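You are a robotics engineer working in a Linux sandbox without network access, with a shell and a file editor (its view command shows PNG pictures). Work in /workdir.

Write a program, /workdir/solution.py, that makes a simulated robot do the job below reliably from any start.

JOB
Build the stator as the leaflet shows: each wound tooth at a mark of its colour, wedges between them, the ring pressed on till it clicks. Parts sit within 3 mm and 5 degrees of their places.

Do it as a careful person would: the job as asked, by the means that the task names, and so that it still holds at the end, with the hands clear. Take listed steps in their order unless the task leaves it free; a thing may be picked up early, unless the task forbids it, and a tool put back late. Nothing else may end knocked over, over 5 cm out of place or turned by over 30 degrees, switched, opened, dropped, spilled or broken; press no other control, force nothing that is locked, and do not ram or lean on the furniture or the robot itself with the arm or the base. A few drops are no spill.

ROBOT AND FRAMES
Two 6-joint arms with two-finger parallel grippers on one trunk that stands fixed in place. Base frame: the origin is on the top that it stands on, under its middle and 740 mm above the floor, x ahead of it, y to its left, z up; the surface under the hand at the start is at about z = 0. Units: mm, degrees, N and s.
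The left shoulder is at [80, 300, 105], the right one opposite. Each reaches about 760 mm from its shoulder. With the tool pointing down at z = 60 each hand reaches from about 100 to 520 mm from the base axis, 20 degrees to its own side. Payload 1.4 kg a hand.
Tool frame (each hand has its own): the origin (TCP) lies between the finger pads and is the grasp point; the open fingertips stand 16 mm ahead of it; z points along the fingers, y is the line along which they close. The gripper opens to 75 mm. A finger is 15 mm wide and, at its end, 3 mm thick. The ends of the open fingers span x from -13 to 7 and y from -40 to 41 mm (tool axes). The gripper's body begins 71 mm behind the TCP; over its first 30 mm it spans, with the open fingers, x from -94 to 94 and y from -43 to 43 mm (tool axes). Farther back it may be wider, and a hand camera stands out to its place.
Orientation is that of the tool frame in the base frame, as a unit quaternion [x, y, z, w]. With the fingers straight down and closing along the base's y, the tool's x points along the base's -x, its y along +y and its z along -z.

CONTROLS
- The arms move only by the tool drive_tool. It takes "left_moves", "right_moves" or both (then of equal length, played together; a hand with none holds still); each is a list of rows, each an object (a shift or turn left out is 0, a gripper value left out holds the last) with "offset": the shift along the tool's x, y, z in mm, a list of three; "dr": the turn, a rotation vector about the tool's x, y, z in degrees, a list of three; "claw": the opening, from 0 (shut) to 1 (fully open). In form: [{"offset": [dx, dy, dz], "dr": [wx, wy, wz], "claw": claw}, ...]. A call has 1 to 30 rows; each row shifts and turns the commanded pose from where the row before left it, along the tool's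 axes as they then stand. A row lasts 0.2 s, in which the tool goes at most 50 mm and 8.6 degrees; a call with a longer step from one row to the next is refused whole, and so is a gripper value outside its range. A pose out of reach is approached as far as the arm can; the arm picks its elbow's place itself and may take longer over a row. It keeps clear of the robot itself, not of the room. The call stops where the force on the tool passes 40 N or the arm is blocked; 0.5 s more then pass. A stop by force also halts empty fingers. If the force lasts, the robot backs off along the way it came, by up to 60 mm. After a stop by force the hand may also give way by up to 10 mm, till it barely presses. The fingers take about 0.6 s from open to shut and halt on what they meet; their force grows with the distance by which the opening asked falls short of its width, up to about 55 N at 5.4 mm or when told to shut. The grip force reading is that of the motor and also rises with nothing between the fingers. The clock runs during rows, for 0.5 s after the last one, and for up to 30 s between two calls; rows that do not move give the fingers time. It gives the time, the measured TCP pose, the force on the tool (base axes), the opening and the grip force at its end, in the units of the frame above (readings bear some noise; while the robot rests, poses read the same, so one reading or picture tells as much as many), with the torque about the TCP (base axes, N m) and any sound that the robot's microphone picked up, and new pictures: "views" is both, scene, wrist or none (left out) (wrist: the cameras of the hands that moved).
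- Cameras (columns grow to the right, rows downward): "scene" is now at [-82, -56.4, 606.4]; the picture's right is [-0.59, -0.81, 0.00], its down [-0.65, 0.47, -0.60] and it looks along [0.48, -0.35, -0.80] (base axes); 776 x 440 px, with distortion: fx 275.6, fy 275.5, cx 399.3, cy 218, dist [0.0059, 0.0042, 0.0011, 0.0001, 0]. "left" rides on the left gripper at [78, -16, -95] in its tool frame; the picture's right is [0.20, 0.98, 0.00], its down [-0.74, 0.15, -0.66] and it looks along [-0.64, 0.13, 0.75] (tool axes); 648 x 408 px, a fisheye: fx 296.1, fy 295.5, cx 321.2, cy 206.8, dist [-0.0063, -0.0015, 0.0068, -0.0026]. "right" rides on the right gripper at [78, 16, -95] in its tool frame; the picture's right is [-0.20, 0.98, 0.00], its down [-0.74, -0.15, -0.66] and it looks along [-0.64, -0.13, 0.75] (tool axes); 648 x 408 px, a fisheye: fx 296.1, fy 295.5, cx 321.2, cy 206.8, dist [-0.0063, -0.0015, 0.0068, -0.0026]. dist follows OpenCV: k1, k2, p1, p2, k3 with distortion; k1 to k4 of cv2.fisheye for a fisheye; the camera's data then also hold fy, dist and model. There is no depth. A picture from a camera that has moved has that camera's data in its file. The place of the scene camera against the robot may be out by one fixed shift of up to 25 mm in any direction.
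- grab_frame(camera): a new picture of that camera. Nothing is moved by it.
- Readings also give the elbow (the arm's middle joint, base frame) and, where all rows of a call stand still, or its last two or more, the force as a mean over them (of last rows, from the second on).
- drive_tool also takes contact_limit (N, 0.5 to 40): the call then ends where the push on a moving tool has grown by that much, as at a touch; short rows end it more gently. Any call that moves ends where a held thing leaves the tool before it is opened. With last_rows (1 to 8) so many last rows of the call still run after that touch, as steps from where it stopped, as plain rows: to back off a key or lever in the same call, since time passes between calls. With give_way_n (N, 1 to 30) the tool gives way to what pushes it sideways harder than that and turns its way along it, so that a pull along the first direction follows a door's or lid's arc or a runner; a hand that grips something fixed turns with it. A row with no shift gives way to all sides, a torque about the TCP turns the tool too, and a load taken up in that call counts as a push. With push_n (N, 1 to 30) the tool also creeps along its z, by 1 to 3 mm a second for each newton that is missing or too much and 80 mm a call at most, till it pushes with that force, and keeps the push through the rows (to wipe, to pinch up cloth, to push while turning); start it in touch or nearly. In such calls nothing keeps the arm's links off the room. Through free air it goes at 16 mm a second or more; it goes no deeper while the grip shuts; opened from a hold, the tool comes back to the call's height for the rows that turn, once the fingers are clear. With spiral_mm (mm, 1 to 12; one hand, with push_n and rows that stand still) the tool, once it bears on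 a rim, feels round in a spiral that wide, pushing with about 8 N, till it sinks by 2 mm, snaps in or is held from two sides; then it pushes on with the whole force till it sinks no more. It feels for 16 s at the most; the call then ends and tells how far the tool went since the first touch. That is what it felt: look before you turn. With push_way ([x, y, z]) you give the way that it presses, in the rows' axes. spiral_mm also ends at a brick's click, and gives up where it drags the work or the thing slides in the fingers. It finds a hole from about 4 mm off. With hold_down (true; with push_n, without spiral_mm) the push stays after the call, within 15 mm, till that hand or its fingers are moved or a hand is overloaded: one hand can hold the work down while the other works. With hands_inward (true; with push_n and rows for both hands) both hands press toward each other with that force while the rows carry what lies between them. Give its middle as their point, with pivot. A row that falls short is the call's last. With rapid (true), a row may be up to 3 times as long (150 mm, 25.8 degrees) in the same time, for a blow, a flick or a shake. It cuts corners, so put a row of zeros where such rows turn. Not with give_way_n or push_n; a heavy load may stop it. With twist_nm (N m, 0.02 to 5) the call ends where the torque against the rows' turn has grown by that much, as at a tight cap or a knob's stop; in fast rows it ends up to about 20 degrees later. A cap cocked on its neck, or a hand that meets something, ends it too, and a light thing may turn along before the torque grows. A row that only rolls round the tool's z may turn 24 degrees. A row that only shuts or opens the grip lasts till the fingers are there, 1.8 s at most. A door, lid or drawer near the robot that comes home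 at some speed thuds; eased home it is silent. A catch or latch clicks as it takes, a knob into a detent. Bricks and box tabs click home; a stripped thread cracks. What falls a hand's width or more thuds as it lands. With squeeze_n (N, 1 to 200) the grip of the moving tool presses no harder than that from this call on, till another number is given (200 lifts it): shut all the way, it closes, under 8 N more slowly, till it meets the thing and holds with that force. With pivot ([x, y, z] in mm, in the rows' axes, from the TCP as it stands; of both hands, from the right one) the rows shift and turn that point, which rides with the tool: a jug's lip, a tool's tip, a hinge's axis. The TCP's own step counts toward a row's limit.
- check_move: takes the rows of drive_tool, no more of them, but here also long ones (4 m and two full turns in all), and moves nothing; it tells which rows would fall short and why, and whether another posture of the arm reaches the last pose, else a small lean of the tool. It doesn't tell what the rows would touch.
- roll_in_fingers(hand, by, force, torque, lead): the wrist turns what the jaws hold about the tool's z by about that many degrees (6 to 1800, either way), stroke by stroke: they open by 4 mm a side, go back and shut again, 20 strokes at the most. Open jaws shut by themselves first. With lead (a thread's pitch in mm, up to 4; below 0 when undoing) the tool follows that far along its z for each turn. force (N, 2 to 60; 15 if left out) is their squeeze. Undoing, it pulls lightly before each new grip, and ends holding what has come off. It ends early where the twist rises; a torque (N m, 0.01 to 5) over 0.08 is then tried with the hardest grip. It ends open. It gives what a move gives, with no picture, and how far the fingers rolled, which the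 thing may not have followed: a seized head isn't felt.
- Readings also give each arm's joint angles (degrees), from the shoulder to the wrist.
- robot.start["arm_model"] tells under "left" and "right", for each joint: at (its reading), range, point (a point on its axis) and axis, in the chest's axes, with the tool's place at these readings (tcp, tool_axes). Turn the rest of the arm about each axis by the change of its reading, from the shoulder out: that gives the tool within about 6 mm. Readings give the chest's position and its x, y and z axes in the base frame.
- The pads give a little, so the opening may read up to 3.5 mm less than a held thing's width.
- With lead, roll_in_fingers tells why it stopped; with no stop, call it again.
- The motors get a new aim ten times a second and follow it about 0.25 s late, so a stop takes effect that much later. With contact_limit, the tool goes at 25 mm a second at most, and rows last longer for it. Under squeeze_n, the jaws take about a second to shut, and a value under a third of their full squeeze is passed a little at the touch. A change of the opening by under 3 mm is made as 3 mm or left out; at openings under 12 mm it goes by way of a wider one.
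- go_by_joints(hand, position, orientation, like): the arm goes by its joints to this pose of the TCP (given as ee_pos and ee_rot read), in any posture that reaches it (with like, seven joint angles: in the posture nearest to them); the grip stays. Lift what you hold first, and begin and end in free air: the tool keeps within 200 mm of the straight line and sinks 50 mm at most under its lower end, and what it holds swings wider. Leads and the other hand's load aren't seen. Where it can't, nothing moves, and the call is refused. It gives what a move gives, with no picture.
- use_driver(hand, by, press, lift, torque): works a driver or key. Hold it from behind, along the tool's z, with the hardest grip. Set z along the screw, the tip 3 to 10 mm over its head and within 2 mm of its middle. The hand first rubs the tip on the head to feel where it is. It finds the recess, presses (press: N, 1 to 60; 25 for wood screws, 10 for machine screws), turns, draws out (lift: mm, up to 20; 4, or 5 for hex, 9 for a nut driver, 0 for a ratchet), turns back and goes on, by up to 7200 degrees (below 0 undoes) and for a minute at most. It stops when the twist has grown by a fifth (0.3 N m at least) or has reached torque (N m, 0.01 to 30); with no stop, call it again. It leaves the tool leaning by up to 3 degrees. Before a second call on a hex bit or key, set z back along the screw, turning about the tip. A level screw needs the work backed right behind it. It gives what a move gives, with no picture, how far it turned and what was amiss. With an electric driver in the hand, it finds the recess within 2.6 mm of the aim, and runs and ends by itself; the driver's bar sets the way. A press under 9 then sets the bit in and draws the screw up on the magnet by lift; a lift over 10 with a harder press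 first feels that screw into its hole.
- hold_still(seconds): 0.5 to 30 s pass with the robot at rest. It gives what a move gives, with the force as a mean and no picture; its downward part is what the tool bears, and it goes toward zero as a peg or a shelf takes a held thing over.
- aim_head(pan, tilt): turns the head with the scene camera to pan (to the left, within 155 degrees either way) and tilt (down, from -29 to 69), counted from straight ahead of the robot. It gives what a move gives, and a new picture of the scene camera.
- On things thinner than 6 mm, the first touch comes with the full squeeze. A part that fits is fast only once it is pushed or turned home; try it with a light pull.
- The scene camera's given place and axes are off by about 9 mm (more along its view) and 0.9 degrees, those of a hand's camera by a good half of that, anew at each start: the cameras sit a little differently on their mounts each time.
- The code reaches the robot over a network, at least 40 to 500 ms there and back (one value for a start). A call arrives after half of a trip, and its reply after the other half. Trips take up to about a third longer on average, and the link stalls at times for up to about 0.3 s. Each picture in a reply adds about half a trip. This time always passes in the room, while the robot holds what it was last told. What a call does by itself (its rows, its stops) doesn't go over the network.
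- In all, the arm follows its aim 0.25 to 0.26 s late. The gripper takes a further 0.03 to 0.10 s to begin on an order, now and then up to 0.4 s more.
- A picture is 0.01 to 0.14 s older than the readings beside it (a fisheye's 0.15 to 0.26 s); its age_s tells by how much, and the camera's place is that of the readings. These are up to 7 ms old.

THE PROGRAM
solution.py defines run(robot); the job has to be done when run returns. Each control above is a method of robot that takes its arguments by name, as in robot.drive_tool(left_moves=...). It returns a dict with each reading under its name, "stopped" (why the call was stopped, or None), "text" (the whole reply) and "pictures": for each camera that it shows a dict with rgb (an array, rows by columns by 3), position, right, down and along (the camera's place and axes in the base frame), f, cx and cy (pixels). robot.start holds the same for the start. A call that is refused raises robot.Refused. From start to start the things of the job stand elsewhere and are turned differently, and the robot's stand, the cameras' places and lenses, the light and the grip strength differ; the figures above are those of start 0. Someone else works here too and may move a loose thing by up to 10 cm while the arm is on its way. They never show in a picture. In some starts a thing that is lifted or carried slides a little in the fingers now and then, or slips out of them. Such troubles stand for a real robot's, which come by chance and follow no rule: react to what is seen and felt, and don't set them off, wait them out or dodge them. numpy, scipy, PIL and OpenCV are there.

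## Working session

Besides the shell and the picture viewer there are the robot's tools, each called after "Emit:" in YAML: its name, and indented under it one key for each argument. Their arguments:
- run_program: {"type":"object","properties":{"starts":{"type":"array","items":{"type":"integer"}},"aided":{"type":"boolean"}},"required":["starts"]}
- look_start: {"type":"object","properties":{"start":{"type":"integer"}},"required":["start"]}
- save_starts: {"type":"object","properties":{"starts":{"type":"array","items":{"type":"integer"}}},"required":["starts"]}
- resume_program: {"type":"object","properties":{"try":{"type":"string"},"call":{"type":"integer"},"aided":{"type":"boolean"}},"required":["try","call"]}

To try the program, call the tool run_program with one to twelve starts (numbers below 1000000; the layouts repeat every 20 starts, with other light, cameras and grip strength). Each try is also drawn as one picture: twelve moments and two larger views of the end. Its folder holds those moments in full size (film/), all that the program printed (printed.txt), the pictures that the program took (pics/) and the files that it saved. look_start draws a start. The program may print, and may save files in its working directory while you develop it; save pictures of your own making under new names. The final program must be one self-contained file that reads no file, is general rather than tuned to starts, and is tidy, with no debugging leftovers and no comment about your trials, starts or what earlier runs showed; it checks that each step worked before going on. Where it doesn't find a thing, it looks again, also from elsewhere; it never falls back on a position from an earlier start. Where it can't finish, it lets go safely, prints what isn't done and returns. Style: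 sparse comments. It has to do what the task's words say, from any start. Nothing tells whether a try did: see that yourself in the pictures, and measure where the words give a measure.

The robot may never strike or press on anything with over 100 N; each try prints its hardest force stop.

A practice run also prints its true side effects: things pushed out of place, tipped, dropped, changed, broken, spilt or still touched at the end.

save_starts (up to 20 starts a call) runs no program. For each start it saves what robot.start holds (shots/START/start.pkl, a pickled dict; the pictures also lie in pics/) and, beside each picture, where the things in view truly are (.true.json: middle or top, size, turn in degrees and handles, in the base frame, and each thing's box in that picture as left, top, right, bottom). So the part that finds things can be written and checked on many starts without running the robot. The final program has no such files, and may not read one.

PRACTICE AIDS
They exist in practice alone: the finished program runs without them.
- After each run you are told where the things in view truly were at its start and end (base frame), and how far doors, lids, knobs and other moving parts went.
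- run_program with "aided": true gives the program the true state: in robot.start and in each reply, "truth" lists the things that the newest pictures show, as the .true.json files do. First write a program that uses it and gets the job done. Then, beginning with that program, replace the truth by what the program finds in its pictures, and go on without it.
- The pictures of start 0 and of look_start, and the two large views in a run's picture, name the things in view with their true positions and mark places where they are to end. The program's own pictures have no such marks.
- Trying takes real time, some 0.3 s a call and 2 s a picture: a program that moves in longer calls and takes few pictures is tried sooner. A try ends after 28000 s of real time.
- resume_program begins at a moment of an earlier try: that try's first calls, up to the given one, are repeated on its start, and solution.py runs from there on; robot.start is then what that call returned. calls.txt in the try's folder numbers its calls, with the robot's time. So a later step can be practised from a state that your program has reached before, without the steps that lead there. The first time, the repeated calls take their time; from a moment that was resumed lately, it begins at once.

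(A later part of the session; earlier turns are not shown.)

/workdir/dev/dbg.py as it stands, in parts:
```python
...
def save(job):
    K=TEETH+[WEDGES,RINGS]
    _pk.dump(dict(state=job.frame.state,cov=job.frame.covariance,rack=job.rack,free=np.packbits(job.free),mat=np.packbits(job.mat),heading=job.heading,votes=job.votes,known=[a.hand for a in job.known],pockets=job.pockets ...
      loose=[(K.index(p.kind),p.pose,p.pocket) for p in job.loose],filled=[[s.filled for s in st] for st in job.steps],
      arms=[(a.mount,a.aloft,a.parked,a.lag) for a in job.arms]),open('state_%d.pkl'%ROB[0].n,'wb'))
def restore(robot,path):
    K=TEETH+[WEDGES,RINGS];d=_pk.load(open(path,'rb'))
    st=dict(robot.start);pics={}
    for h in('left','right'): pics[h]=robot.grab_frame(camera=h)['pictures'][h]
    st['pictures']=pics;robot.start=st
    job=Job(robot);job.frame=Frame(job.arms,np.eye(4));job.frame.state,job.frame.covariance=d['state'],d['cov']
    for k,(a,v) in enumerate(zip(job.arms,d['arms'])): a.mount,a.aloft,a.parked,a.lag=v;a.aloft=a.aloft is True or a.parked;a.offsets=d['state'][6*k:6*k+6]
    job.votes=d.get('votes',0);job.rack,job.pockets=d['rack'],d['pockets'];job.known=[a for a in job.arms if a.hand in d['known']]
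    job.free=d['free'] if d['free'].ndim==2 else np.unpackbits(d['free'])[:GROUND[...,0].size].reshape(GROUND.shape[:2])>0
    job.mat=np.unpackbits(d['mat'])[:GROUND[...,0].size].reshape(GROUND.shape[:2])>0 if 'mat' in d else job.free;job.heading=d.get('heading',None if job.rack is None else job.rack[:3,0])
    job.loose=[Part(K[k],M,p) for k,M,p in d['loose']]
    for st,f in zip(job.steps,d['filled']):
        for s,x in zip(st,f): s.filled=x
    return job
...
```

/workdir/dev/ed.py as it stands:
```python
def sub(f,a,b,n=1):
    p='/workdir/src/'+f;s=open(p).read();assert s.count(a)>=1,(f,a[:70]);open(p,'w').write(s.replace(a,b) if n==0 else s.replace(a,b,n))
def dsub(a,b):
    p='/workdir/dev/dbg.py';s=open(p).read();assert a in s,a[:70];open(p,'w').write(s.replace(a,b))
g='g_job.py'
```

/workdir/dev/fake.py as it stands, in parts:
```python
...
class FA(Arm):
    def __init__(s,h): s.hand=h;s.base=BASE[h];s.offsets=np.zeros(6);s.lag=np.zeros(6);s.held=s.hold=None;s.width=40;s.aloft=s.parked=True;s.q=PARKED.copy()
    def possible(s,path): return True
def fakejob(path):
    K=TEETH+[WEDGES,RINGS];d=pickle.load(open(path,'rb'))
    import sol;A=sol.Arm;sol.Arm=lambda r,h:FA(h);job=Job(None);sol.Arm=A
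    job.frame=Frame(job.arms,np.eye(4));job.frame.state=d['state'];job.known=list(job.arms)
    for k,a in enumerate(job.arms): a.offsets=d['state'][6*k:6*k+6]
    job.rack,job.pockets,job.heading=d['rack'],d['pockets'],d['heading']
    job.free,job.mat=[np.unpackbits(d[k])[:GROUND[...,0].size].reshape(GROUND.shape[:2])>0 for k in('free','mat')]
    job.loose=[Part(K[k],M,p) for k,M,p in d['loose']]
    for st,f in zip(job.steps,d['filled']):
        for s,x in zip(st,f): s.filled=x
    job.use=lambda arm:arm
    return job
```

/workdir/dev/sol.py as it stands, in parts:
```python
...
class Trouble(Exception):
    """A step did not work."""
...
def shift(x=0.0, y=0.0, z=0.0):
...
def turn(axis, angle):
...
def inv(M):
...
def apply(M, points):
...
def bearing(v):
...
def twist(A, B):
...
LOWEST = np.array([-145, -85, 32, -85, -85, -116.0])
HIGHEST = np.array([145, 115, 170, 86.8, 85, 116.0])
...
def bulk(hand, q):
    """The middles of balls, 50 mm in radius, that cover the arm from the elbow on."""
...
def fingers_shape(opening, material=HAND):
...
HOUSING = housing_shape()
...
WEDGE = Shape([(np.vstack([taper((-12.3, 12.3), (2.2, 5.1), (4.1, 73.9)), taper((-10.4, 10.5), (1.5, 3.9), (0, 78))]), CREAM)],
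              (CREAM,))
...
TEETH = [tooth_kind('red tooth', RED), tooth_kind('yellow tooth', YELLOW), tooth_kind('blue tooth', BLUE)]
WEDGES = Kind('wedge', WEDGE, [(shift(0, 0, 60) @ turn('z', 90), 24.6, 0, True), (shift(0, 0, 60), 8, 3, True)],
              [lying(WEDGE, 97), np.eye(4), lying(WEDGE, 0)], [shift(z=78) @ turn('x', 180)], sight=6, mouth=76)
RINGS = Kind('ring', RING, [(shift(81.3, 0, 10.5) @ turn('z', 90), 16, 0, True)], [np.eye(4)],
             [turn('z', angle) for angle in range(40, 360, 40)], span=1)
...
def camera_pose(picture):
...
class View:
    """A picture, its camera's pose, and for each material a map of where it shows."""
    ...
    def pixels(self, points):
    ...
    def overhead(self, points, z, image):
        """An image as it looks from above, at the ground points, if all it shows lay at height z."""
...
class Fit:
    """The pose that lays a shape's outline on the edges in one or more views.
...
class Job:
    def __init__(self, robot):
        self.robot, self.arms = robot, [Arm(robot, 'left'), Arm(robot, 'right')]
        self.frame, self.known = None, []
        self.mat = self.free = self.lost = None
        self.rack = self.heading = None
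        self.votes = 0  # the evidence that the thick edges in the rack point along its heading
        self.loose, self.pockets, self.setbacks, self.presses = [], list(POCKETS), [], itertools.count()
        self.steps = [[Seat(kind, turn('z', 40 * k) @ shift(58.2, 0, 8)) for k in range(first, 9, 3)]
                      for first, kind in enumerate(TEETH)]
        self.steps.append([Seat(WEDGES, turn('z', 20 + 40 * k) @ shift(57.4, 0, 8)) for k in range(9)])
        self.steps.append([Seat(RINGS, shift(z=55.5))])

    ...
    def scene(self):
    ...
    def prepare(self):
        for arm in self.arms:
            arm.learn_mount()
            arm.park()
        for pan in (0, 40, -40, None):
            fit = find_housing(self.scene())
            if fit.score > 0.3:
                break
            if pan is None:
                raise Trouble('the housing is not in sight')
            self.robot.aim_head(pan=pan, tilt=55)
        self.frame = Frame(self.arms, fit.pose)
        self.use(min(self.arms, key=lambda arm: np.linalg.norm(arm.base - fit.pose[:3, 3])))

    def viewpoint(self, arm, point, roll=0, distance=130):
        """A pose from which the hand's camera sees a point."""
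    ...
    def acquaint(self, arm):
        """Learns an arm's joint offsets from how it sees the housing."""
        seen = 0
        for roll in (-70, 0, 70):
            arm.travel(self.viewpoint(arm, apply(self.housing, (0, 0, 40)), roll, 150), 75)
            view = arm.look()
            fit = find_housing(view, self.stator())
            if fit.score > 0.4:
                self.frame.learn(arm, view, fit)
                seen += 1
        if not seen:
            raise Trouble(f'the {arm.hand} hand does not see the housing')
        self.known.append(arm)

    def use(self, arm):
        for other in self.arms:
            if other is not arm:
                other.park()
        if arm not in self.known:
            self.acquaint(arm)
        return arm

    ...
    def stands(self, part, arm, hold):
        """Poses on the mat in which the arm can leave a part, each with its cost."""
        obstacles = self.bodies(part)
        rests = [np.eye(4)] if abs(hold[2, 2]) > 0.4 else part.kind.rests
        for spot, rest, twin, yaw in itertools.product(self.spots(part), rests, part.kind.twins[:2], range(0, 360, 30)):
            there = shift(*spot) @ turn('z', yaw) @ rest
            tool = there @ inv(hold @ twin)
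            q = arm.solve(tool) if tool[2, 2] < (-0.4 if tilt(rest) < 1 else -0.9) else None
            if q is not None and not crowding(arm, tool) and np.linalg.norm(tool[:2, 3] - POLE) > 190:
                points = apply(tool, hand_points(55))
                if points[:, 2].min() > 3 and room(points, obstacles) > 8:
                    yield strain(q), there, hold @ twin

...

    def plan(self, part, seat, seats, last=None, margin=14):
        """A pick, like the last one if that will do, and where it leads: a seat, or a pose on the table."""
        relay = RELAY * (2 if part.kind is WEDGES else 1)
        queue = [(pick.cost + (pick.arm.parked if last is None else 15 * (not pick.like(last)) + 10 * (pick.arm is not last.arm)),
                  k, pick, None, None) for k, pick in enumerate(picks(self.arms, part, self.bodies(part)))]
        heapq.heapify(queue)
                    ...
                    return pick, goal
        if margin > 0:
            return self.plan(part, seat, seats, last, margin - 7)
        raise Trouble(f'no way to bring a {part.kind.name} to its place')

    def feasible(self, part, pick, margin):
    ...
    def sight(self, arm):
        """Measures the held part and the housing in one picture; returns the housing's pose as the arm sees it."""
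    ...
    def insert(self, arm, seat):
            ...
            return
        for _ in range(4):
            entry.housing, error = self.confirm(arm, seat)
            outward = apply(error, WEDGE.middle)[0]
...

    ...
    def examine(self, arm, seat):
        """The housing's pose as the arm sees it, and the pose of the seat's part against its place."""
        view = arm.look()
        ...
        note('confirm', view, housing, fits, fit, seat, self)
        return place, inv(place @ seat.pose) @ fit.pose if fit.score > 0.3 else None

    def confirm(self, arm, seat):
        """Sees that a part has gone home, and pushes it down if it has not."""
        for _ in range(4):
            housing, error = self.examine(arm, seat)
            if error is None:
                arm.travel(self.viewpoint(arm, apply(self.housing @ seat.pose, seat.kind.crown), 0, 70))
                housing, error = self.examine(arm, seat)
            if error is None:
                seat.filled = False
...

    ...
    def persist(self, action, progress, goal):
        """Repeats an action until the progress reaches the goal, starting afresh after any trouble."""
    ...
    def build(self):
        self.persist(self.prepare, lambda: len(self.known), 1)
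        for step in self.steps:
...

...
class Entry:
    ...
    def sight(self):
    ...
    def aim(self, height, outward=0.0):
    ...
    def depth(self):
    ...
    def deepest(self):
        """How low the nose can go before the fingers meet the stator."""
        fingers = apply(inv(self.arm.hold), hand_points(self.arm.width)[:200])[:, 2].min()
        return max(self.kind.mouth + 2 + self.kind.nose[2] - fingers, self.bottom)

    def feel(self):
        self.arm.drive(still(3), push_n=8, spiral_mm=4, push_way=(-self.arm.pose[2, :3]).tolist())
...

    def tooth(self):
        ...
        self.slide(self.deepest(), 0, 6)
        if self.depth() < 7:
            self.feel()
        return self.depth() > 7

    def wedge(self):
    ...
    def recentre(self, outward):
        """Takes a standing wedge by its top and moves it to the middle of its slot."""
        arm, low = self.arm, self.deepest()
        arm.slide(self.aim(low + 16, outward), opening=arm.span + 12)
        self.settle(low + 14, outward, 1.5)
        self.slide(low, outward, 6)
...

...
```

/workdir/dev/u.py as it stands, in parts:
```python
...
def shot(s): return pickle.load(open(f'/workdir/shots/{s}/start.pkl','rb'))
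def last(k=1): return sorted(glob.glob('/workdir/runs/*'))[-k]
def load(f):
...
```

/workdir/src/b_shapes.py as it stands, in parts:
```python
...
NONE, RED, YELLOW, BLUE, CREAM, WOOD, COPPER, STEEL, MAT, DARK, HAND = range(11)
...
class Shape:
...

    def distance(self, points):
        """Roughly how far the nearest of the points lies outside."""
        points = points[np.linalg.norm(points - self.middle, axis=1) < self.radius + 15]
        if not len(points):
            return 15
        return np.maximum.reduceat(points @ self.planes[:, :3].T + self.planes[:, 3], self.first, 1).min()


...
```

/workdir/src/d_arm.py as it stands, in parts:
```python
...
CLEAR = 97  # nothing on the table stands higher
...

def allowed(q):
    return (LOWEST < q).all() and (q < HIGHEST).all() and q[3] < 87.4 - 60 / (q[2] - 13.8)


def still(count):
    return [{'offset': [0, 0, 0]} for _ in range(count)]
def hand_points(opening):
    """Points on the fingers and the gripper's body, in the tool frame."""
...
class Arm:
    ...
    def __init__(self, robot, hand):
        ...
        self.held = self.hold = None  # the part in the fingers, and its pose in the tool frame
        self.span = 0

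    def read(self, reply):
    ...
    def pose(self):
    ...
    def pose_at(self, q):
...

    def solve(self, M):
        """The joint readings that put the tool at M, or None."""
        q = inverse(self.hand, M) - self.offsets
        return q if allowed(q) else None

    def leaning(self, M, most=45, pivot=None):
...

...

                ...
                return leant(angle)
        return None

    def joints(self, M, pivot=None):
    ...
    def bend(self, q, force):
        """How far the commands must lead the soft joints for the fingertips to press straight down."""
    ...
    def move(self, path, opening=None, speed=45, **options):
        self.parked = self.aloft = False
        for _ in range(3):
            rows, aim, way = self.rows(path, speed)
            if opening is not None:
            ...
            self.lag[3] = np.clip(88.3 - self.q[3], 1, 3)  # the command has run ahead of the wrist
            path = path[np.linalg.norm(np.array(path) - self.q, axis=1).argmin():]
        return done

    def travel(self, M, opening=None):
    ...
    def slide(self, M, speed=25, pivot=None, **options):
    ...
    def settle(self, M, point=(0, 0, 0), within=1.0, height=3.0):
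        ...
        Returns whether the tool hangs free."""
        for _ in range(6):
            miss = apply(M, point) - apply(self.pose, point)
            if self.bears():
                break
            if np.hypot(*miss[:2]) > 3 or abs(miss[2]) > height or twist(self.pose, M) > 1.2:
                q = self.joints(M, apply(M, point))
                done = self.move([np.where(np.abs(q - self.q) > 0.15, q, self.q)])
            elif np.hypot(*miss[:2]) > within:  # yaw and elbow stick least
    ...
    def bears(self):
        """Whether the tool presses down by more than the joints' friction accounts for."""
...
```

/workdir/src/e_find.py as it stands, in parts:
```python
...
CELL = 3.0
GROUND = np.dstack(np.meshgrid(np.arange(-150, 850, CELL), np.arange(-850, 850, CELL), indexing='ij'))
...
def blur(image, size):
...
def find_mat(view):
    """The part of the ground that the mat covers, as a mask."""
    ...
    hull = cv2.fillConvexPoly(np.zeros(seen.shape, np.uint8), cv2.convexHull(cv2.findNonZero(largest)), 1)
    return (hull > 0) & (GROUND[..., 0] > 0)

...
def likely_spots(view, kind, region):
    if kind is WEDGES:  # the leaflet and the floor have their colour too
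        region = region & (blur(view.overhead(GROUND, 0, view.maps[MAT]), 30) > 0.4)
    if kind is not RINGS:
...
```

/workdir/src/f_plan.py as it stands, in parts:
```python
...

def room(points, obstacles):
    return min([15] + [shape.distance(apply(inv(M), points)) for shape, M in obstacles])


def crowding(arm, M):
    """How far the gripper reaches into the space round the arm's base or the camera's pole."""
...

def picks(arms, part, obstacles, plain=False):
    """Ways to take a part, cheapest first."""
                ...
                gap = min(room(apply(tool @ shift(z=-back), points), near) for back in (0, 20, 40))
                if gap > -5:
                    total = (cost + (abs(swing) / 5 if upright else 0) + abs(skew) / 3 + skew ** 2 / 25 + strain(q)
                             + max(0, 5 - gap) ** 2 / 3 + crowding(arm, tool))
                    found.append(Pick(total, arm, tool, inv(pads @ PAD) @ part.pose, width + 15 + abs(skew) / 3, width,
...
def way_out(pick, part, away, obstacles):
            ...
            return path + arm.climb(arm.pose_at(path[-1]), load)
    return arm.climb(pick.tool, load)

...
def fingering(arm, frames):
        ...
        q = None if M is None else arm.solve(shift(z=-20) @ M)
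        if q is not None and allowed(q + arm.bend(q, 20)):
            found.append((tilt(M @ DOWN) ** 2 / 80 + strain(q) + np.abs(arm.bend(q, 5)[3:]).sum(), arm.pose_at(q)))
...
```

View /workdir/a.png

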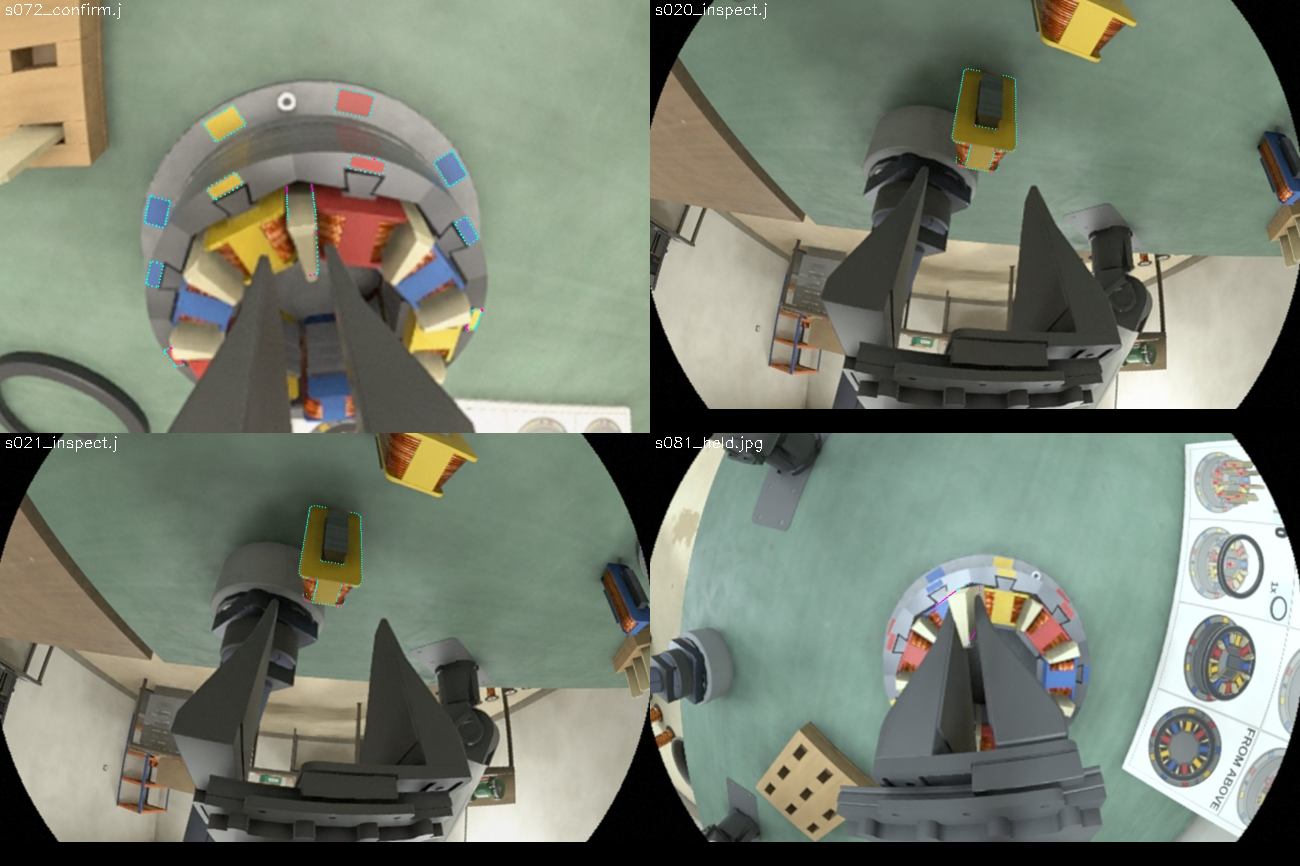

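```bash
cd /workdir/dev; cat u.py; sed -n '/^class Fit/,$p' ../src/c_vision.py; sed -n '/def edges/,/^class Fit/p' ../src/c_vision.py
```

```text
import sys,glob,pickle,json,time,os
sys.path.insert(0,'/workdir/dev')
import sol
sol.note=lambda *a:None
from sol import *
from lm import mont
np.set_printoptions(precision=2,suppress=True,linewidth=200)
def shot(s): return pickle.load(open(f'/workdir/shots/{s}/start.pkl','rb'))
def last(k=1): return sorted(glob.glob('/workdir/runs/*'))[-k]
def load(f):
    d=pickle.load(open(f,'rb'))
    if d['lens']['rgb'].ndim<3: d['lens']['rgb']=cv2.imdecode(d['lens']['rgb'],1)
    return d
def crop(v,P,r=60,out=600,g=.7):
    u=v.pixels(P);A=np.float32([[2*r/out,0,u[0]-r],[0,2*r/out,u[1]-r]])
    im=cv2.warpAffine(v.rgb,A,(out,out),flags=cv2.INTER_CUBIC+cv2.WARP_INVERSE_MAP)
    return (255*np.clip(im/255,0,1)**g).astype(np.uint8),lambda Q:(v.pixels(Q)-u+r)*out/2/r
class Fit:
    """The pose that lays a shape's outline on the edges in one or more views.

    sights: pairs of view and shape; spread: how far the guess may be off, in the shape's axes.
    """

    def __init__(self, sights, guess, spread, others=(), reaches=(8, 5, 3, 2)):
        prior = np.diag(1 / np.square(spread, dtype=float))
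        self.pose, self.score, self.count, self.information = guess, 0, 0, prior
        for reach in reaches:
            found = [(view, *view.edges(shape, self.pose, others, reach)) for view, shape in sights]
            weight = np.concatenate([edge[-1] for edge in found])
            if len(weight) < 8:
                return
            points = np.vstack([edge[1] for edge in found])
            for k in range(1, 5):
                error = self.errors(found, self.pose)
                pull = np.stack([self.errors(found, self.pose @ shift(*d / 100)) - error for d in np.eye(3)], 1) * 100
                J, scale = np.c_[pull, np.radians(np.cross(points, pull))], max(0.5, 0.6 * reach / k)
                w = weight / (1 + (error / scale) ** 2) / max(1, scale) ** 2
                self.information = J.T @ (J * w[:, None]) + prior
                step = np.linalg.solve(self.information, J.T @ (w * error) + prior @ to_vector(inv(guess) @ self.pose))
                self.pose = self.pose @ from_vector(-step)
        self.count = (weight * (np.abs(self.errors(found, self.pose)) < 1)).sum()
        self.score = self.count / len(weight)

    @staticmethod
    def errors(found, M):
        return np.concatenate([((view.pixels(apply(M, points)) - uv) * normal).sum(1)
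                               for view, points, uv, normal, _ in found])
    def edges(self, shape, M, others, reach):
        """For each outline point: the edge found within reach pixels, its normal and a weight."""
        i, outward, inner, outer = self.outline(shape, M, others)
        if not len(i):
            return np.zeros((0, 3)), np.zeros((0, 2)), np.zeros((0, 2)), np.zeros(0)
        points = shape.points[i]
        uv = self.pixels(apply(M, points))
        along = unit(self.pixels(apply(M, points + 0.1 * shape.tangents[i])) - uv)
        normal = along[:, ::-1] * [1, -1]
        normal *= np.sign(((self.pixels(apply(M, points + 0.1 * outward)) - uv) * normal).sum(1))[:, None]
        steps = np.arange(-2 * reach - 7, 2 * reach + 8) / 2
        lines = uv[:, None] + steps[:, None] * normal[:, None]

        def profile(image, k):
            return sum(sample(image, lines[k] + side * along[k, None]) for side in (-1, 0, 1)) / 3

        def fall(materials):
            values = np.zeros(lines.shape[:2], np.float32)
            for material in set(materials) & set(self.maps):
                values[materials == material] = profile(self.maps[material], materials == material)
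            return cv2.filter2D(values, -1, np.float32([[1, 1, 1, 0.5, 0, -0.5, -1, -1, -1]]) / 3.5)

        step, rows = fall(inner), np.arange(len(i))
        merit = step * (1 - 0.5 * fall(np.where(outer == NONE, MAT, outer))) * np.exp(-0.35 * (steps / reach) ** 2)
        j = merit[:, 7:-7].argmax(1) + 7
        weight = np.clip(2.5 * step[rows, j] - 0.4, 0, 1) * self.inside(lines[rows, j], 2)
        colours = profile(self.rgb, rows)[rows[:, None], j[:, None] + np.arange(-6, 7)]
        level = (colours * (colours[:, 1:4].mean(1) - colours[:, -4:-1].mean(1))[:, None]).sum(2)
        slope = level[:, :-2] - level[:, 2:]
        k = slope[:, 1:-1].argmax(1) + 1
        a, b, c = slope[rows, k - 1], slope[rows, k], slope[rows, k + 1]
        found = steps[j] + (k - 5 + np.clip(0.5 * (a - c) / np.minimum(a - 2 * b + c, -1e-6), -0.5, 0.5)) / 2
        return points, uv + found[:, None] * normal, normal, weight


class Fit:
```

```bash
cd /workdir/dev; export OMP_NUM_THREADS=1; nproc; cat > w1.py <<'E'
from u import *
from multiprocessing import Pool
KI=TEETH+[WEDGES,RINGS]
seats=[[turn('z',40*k)@shift(58.2,0,8) for k in range(f,9,3)] for f in range(3)]+[[turn('z',20+40*k)@shift(57.4,0,8) for k in range(9)]]
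def one(f):
    d=load(f)
    if sum(d['filled'][3])<1 or not d['truth']: return []
    run=f.split('/')[-2]
    st=sorted(glob.glob(os.path.dirname(f)+'/state_*.pkl'))[0];arms=pickle.load(open(st,'rb'))['arms']
    H=d['housing'];C=d['camera']
    T=d['truth'];te=np.array([t['centre'][:2] for t in T if 'tooth' in t['name'] and abs(t['centre'][2]-42)<2])
    if len(te)<9: return []
    c=te.mean(0);an=np.arctan2(*(te-c).T[::-1]);
    out=[]
    pic=dict(d['lens'])
    v=View(pic,C,[(fingers_shape(34),inv(arms[0][0]))] if 0 else [])
    bodies=[(KI[i].shape,H@S,(i,k)) for i in range(4) for k,S in enumerate(seats[i]) if d['filled'][i][k]]
    for k,S in enumerate(seats[3]):
        if not d['filled'][3][k]: continue
        P=H@S
        W=[t for t in T if 'wedge' in t['name'] and np.linalg.norm(np.array(t['centre'][:2])-c)<70 and abs((bearing(np.array(t['centre'][:2])-c)-bearing(P[:,0])+180)%360-180)<12]
        if not W: continue
        r=np.linalg.norm(np.array(W[0]['centre'][:2])-c)-57.4
        others=[(HOUSING,H)]+[(s,M) for s,M,i in bodies if i!=(3,k)]
        fit=Fit([(v,WEDGE)],P,(4,1.5,.3,.3,.3,3),others,(5,3,2))
        e=apply(inv(P)@fit.pose,WEDGE.middle)[0];cam=(inv(P)@C)[:3,3]-[0,0,78]
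        out.append((run,os.path.basename(f),k,r,e,fit.score,fit.count,np.sqrt(np.linalg.inv(fit.information)[0,0]),*cam,np.allclose(S,d['seat'])))
    return out
if __name__=='__main__':
    F=sorted(glob.glob('/workdir/runs/04[01]*/v*confirm.pkl')+glob.glob('/workdir/runs/037*/v*confirm.pkl'))
    R=sum(Pool(4).map(one,F),[]);pickle.dump(R,open('w1.pkl','wb'));print(len(R))
E
time python w1.py; python - <<'E'
import pickle,numpy as np
np.set_printoptions(precision=2,suppress=True,linewidth=200)
R=pickle.load(open('/workdir/dev/w1.pkl','rb'));A=np.array([r[3:] for r in R],float)
err=A[:,1]-A[:,0];own=A[:,-1]>0
print('own',own.sum(),err[own].std(),err[own].mean(),np.sort(np.abs(err[own]))[-8:])
for lo,hi in((0,.1),(.1,.15),(.15,.2),(.2,.3),(.3,.5),(.5,9)):
    for s0,s1 in((0,.6),(.6,.8),(.8,1.1)):
        k=(A[:,4]>=lo)&(A[:,4]<hi)&(A[:,2]>=s0)&(A[:,2]<s1)
        if k.sum(): print(lo,hi,s0,k.sum(),'sd %.2f mean %.2f max %.1f'%(err[k].std(),err[k].mean(),np.abs(err[k]).max()))
for r in R:
    if r[-1] and abs(r[4]-r[3])>1.2: print(r[0],r[1],np.array(r[3:-1]))
E
```

```text
1
464
own 90 0.4245923922615281 -0.222841436805776 [0.66 0.66 0.77 0.78 0.95 0.95 1.02 2.29]
0.2 0.3 0.8 1 sd 0.00 mean 0.23 max 0.2
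0.3 0.5 0 6 sd 0.34 mean -0.43 max 1.0
0.3 0.5 0.6 47 sd 0.37 mean -0.18 max 0.8
0.3 0.5 0.8 224 sd 0.39 mean -0.15 max 1.0
0.5 9 0 73 sd 1.10 mean -0.17 max 4.1
0.5 9 0.6 45 sd 0.60 mean 0.14 max 2.3
0.5 9 0.8 68 sd 0.90 mean 0.26 max 5.5
041_start81 v072_confirm.pkl [ -3.83  -1.54   0.75  33.68   0.99  84.37  -6.59 130.07]
real	0m7.010s
user	0m11.971s
sys	0m0.749s
```

```bash
cd /workdir/dev; python - <<'E'
import pickle,numpy as np,collections
np.set_printoptions(precision=1,suppress=True,linewidth=200)
R=pickle.load(open('/workdir/dev/w1.pkl','rb'));A=np.array([r[3:] for r in R],float)
own=A[:,-1]>0;print(np.sort(A[own,4])[-25:].round(2).tolist())
D=collections.defaultdict(list)
for r in R: D[r[0],r[2]].append((r[1],r[3],r[-1]))
ch=[]
for k,L in D.items():
    i=max([j for j,x in enumerate(L) if x[2]]+[0]);v=np.array([x[1] for x in L[i:]]);ch.append(np.abs(v-v[0]).max())
    if ch[-1]>.8: print(k,v)
print(len(ch))
# by azimuth
az=np.degrees(np.arctan2(np.abs(A[:,6]),A[:,5]));hd=np.hypot(A[:,5],A[:,6])
for a in range(0,180,20):
    k=(az>=a)&(az<a+20)&(hd>40);print(a,k.sum(),'good %.2f'%(A[k,4]<.5).mean(),'own',(k&own).sum(),np.round(A[k&own,4].max(initial=0),2))
E
```

```text
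[0.42, 0.42, 0.42, 0.42, 0.42, 0.42, 0.43, 0.43, 0.43, 0.43, 0.43, 0.43, 0.43, 0.45, 0.49, 0.51, 0.51, 0.52, 0.53, 0.6, 0.63, 0.68, 0.69, 0.99, 4.0]
('037_start71', 8) [-1.6 -1.7 -1.7 -0.8]
('041_start87', 6) [-0.5 -0.5 -1.4 -1.3 -1.3]
('041_start93', 2) [1.  1.  0.5 0.4 0.3 0.2 0.2 0.1 0.1 0.1]
('041_start93', 0) [-1.3 -0.5 -0.4 -0.5 -0.4 -0.5]
70
0 21 good 0.38 own 2 0.99
20 20 good 0.85 own 0 0.0
40 50 good 0.96 own 1 0.39
60 40 good 0.95 own 24 0.43
80 62 good 0.98 own 34 0.6
100 62 good 0.94 own 21 0.45
120 59 good 0.53 own 0 0.0
140 62 good 0.11 own 0 0.0
160 60 good 0.03 own 7 0.69
```

```bash
cd /workdir/dev; python - <<'E'
from ed import *
d='d_arm.py';f='f_plan.py'
# 1 both arms at the start
sub(g,'''        self.use(min(self.arms, key=lambda arm: np.linalg.norm(arm.base - fit.pose[:3, 3])))
''','''        for arm in sorted(self.arms, key=lambda arm: np.linalg.norm(arm.base - fit.pose[:3, 3])):
            self.acquaint(self.use(arm))
        self.prepared = True
''')
sub(g,"        self.known.append(arm)\n","")
sub(g,'''        if arm not in self.known:
            self.acquaint(arm)
        return arm''','''        return arm''')
sub(g,'''        for arm in self.arms:
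            if arm not in self.known:
                self.use(arm)
''','')
sub(g,"self.frame, self.known = None, []","self.frame, self.prepared = None, False")
sub(g,"self.persist(self.prepare, lambda: len(self.known), 1)","self.persist(self.prepare, lambda: self.prepared, True)")
dsub("known=[a.hand for a in job.known],","")
dsub(";job.known=[a for a in job.arms if a.hand in d['known']]",";job.prepared=True")
# 2 tooth acceptance
sub(g,'''        if self.depth() < 7:
            self.feel()
        return self.depth() > 7
''','''        if not self.engaged():
            self.feel()
        return self.engaged()
''')
sub(g,'''    def feel(self):''','''    def engaged(self):
        """Whether the dovetail is so deep in its slot that the tooth may be let go."""
        nose = apply(inv(self.housing @ self.seat.pose) @ self.arm.pose @ self.arm.hold, self.kind.nose)
        return self.depth() > 9 and np.hypot(*(nose - self.kind.nose)[:2]) < 5

    def feel(self):''')
sub(g,'''        for _ in range(3):
            entry.sight()''','''        for _ in range(4):
            entry.sight()''')
# 3 wrist clearance
sub('b_shapes.py','''    def distance(self, points):
        """Roughly how far the nearest of the points lies outside."""
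        points = points[np.linalg.norm(points - self.middle, axis=1) < self.radius + 15]
        if not len(points):
            return 15
''','''    def distance(self, points, most):
        """Roughly how far the nearest of the points lies outside."""
        points = points[np.linalg.norm(points - self.middle, axis=1) < self.radius + most]
        if not len(points):
            return most
''')
sub(f,'''def room(points, obstacles):
    return min([15] + [shape.distance(apply(inv(M), points)) for shape, M in obstacles])
''','''def room(points, obstacles, most=15):
    return min([most] + [shape.distance(apply(inv(M), points), most) for shape, M in obstacles])


def wrist_clear(arm, q, obstacles):
    balls = bulk(arm.hand, q + arm.offsets)[4:9]
    return balls[:, 2].min() > CLEAR + 35 or balls[:, 2].min() > 50 and room(balls, obstacles, 50) > 45
''')
sub(f,"                if gap > -5:\n","                if gap > -5 and wrist_clear(arm, q, obstacles):\n")
sub(g,"if points[:, 2].min() > 3 and room(points, obstacles) > 8:","if points[:, 2].min() > 3 and room(points, obstacles) > 8 and wrist_clear(arm, q, obstacles):")
# 4 plan order
sub(g,'''    def plan(self, part, seat, seats, last=None, margin=14):
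        """A pick, like the last one if that will do, and where it leads: a seat, or a pose on the table."""
        relay''','''    def plan(self, part, seat, seats, last):
        """A pick, like the last one if that will do, and where it leads: a seat, or a pose on the table."""
        for arms, margin in [([last.arm], 14)] if last else [], *[(self.arms, margin) for margin in (14, 7, 0)]:
            pass

    def cheapest(self, part, seat, seats, last, arms, margin):
        relay''')
sub(g,'''        for arms, margin in [([last.arm], 14)] if last else [], *[(self.arms, margin) for margin in (14, 7, 0)]:
            pass
''','''        rounds = [(self.arms, margin) for margin in (14, 7, 0)]
        for arms, margin in rounds if last is None else [([last.arm], 14), *rounds]:
            found = self.cheapest(part, seat, seats, last, arms, margin)
            if found:
                return found
        raise Trouble(f'no way to bring a {part.kind.name} to its place')
''')
sub(g,"enumerate(picks(self.arms, part, self.bodies(part)))]","enumerate(picks(arms, part, self.bodies(part)))]")
sub(g,'''        if margin > 0:
            return self.plan(part, seat, seats, last, margin - 7)
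        raise Trouble(f'no way to bring a {part.kind.name} to its place')
''','''        return None
''')
# 5 second look
sub(g,'''        """The housing's pose as the arm sees it, and the pose of the seat's part against its place."""''','''        """The housing's pose as the arm sees it, the pose of the seat's part against its place, and whether that is sure."""''')
sub(g,'''        return place, inv(place @ seat.pose) @ fit.pose if fit.score > 0.3 else None
''','''        if fit.score < 0.3:
            return place, None, False
        return place, inv(place @ seat.pose) @ fit.pose, seat.kind is not WEDGES or np.linalg.inv(fit.information)[0, 0] < 0.3
''')
sub(g,'''            housing, error = self.examine(arm, seat)
            if error is None:
                arm.travel(self.viewpoint(arm, apply(self.housing @ seat.pose, seat.kind.crown), 0, 70))
                housing, error = self.examine(arm, seat)
''','''            housing, error, sure = self.examine(arm, seat)
            if not sure:
                crown = apply(housing @ seat.pose, seat.kind.crown)
                broadside = (bearing(crown - housing[:3, 3]) - bearing(crown - arm.base)) % 180 - 90
                arm.travel(self.viewpoint(arm, crown, broadside, 50), 60)
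                housing, error, _ = self.examine(arm, seat)
''')
sub(g,"        arm.slide(self.aim(low + 16, outward), opening=arm.span + 12)\n","        arm.travel(self.aim(low + 18, outward), arm.span + 12)\n")
sub(g,"        arm, low = self.arm, self.deepest()\n","        arm, low = self.arm, self.deepest()\n")
sub(g,"hand_points(self.arm.width)[:200]","hand_points(self.arm.span)[:200]")
# 6 end-on cost
sub(f,'''                             + max(0, 5 - gap) ** 2 / 3 + crowding(arm, tool))''','''                             + max(0, 5 - gap) ** 2 / 3 + crowding(arm, tool) + end_on(part, pads) * 12 / width)''')
sub(f,'''def picks(arms''','''def end_on(part, tool):
    """By how many degrees the hand's camera looks too nearly along the part to measure it well."""
    return max(0, 32 - np.degrees(np.arccos(min(1, abs(part.pose[:3, 2] @ tool[:3, :3] @ (0.63, 0, -0.77))))))


def picks(arms''')
# 7 mat's edge
sub('e_find.py',"region = region & (blur(view.overhead(GROUND, 0, view.maps[MAT]), 30) > 0.4)","region = region & (blur(view.overhead(GROUND, 0, view.maps[MAT]), 30) > 0.4)")
sub('e_find.py',"    return (hull > 0) & (GROUND[..., 0] > 0)","    return (cv2.erode(hull, np.ones((15, 15))) > 0) & (GROUND[..., 0] > 0)")
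# 8 adaptive pitch margin
sub(d,'''def allowed(q):
    return (LOWEST < q).all() and (q < HIGHEST).all() and q[3] < 87.4 - 60 / (q[2] - 13.8)


''','')
sub(d,'''    def solve(self, M):''','''    def allows(self, q):
        return (LOWEST < q).all() and (q < HIGHEST).all() and q[3] < self.steepest - 60 / (q[2] - 13.8)

    def solve(self, M):''')
sub(d,"return q if allowed(q) else None","return q if self.allows(q) else None")
sub(d,"        self.span = 0\n","        self.span, self.steepest = 0, 87.4\n")
sub(f,"allowed(q + arm.bend(q, 20))","arm.allows(q + arm.bend(q, 20))")
sub(d,'''            path = path[np.linalg''','''            self.steepest = max(self.steepest - 0.5, 85.4)
            path = path[np.linalg''')
sub(d,'''        for _ in range(6):
            miss = apply(M, point) - apply(self.pose, point)
            if self.bears():
                break
            if np.hypot(*miss[:2]) > 3 or abs(miss[2]) > height or twist(self.pose, M) > 1.2:
                q = self.joints(M, apply(M, point))
''','''        for _ in range(6):
            miss, q = apply(M, point) - apply(self.pose, point), self.joints(M, apply(M, point))
            if self.bears():
                break
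            if np.hypot(*miss[:2]) > 3 or abs(miss[2]) > height or twist(self.pose, self.pose_at(q)) > 1.2:
''')
E
sed -i 's/s.q=PARKED.copy()/s.q=PARKED.copy();s.steepest=87.4;s.span=0/; s/;job.known=list(job.arms)//' fake.py; grep -n "allowed\|known\|\.distance(" ../src/*.py; python build.py dbg; export OMP_NUM_THREADS=1; python - <<'E'
from u import *
# does the eroded mat still cover all parts in the 20 layouts?
for s in range(20):
    d=shot(s);p=d['pictures']['scene'];v=View(p,camera_pose(p));m=find_mat(v)
    T=json.load(open(glob.glob(f'/workdir/shots/{s}/pics/*scene.true.json')[0]));T=T if isinstance(T,list) else T.get('things',T)
    dist=cv2.distanceTransform(np.uint8(m),cv2.DIST_L2,5)*CELL
    o=[]
    for t in T:
        c=t.get('centre',t.get('middle'));i,j=int((c[0]+150)/3),int((c[1]+850)/3);o.append(dist[i,j])
    print(s,int(min(o)),end='; ')
E
```

```text
../src/f_plan.py:30:    return min([most] + [shape.distance(apply(inv(M), points), most) for shape, M in obstacles])
../src/g_job.py:114:        """The kinds of which fewer parts are known than are needed."""
0 123; 1 168; 2 58; 3 120; 4 168; 5 90; 6 150; 7 96; 8 92; 9 144; 10 102; 11 144; 12 87; 13 96; 14 51; 15 156; 16 46; 17 93; 18 0; 19 123; 
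```

```bash
cd /workdir/dev; export OMP_NUM_THREADS=1; python - <<'E'
from u import *
s=18
d=shot(s);p=d['pictures']['scene'];v=View(p,camera_pose(p));m=find_mat(v)
T=json.load(open(glob.glob(f'/workdir/shots/{s}/pics/*scene.true.json')[0]));T=T if isinstance(T,list) else T.get('things',T)
dist=cv2.distanceTransform(np.uint8(m),cv2.DIST_L2,5)*CELL
for t in T:
    c=t.get('centre',t.get('middle'));i,j=int((c[0]+150)/3),int((c[1]+850)/3)
    if dist[i,j]<70: print(t['name'],c,dist[i,j])
im=p['rgb'].copy();P=GROUND[m&(dist<5)];uv=v.pixels(np.c_[P,np.zeros(len(P))])
for a in uv: cv2.circle(im,tuple(map(int,a)),1,(255,0,255),-1)
cv2.imwrite('../a.png',im[:,:,::-1])
E
```

```text
cream spacer wedge [363.0, -404.0, 45.0] 34.772102
cream spacer wedge [378.0, -454.0, 45.0] 0.0
cream spacer wedge [401.0, -392.0, 45.0] 48.0
cream spacer wedge [417.0, -442.0, 45.0] 0.0
```

View /workdir/a.png

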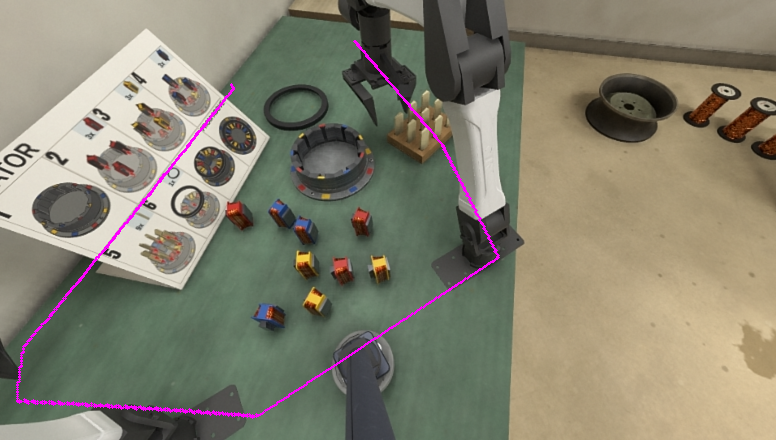

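```bash
cd /workdir/dev; export OMP_NUM_THREADS=1; python - <<'E'
from u import *
seen={}
for f in sorted(glob.glob('/workdir/runs/*/v001_survey.pkl')):
    s=int(f.split('start')[1].split('/')[0]);d=load(f)
    if not d['truth'] or sum(map(sum,d['filled'])): continue
    v=View(d['lens'],d['camera']);m=find_mat(v);dist=cv2.distanceTransform(np.uint8(m),cv2.DIST_L2,5)*CELL
    o=[dist[int((t['centre'][0]+150)/3),int((t['centre'][1]+850)/3)] for t in d['truth']]
    seen.setdefault(s%20,[]).append(int(min(o)))
print(sorted(seen.items()))
E
```

```text
[(0, [123]), (1, [128, 128, 168]), (2, [120, 120, 91]), (3, [120, 120]), (4, [168]), (5, [90, 90]), (6, [150]), (7, [0, 96, 96]), (9, [144, 144, 104, 144, 144]), (10, [102, 100]), (11, [144, 144]), (12, [87, 87]), (13, [3]), (14, [51, 51])]
```

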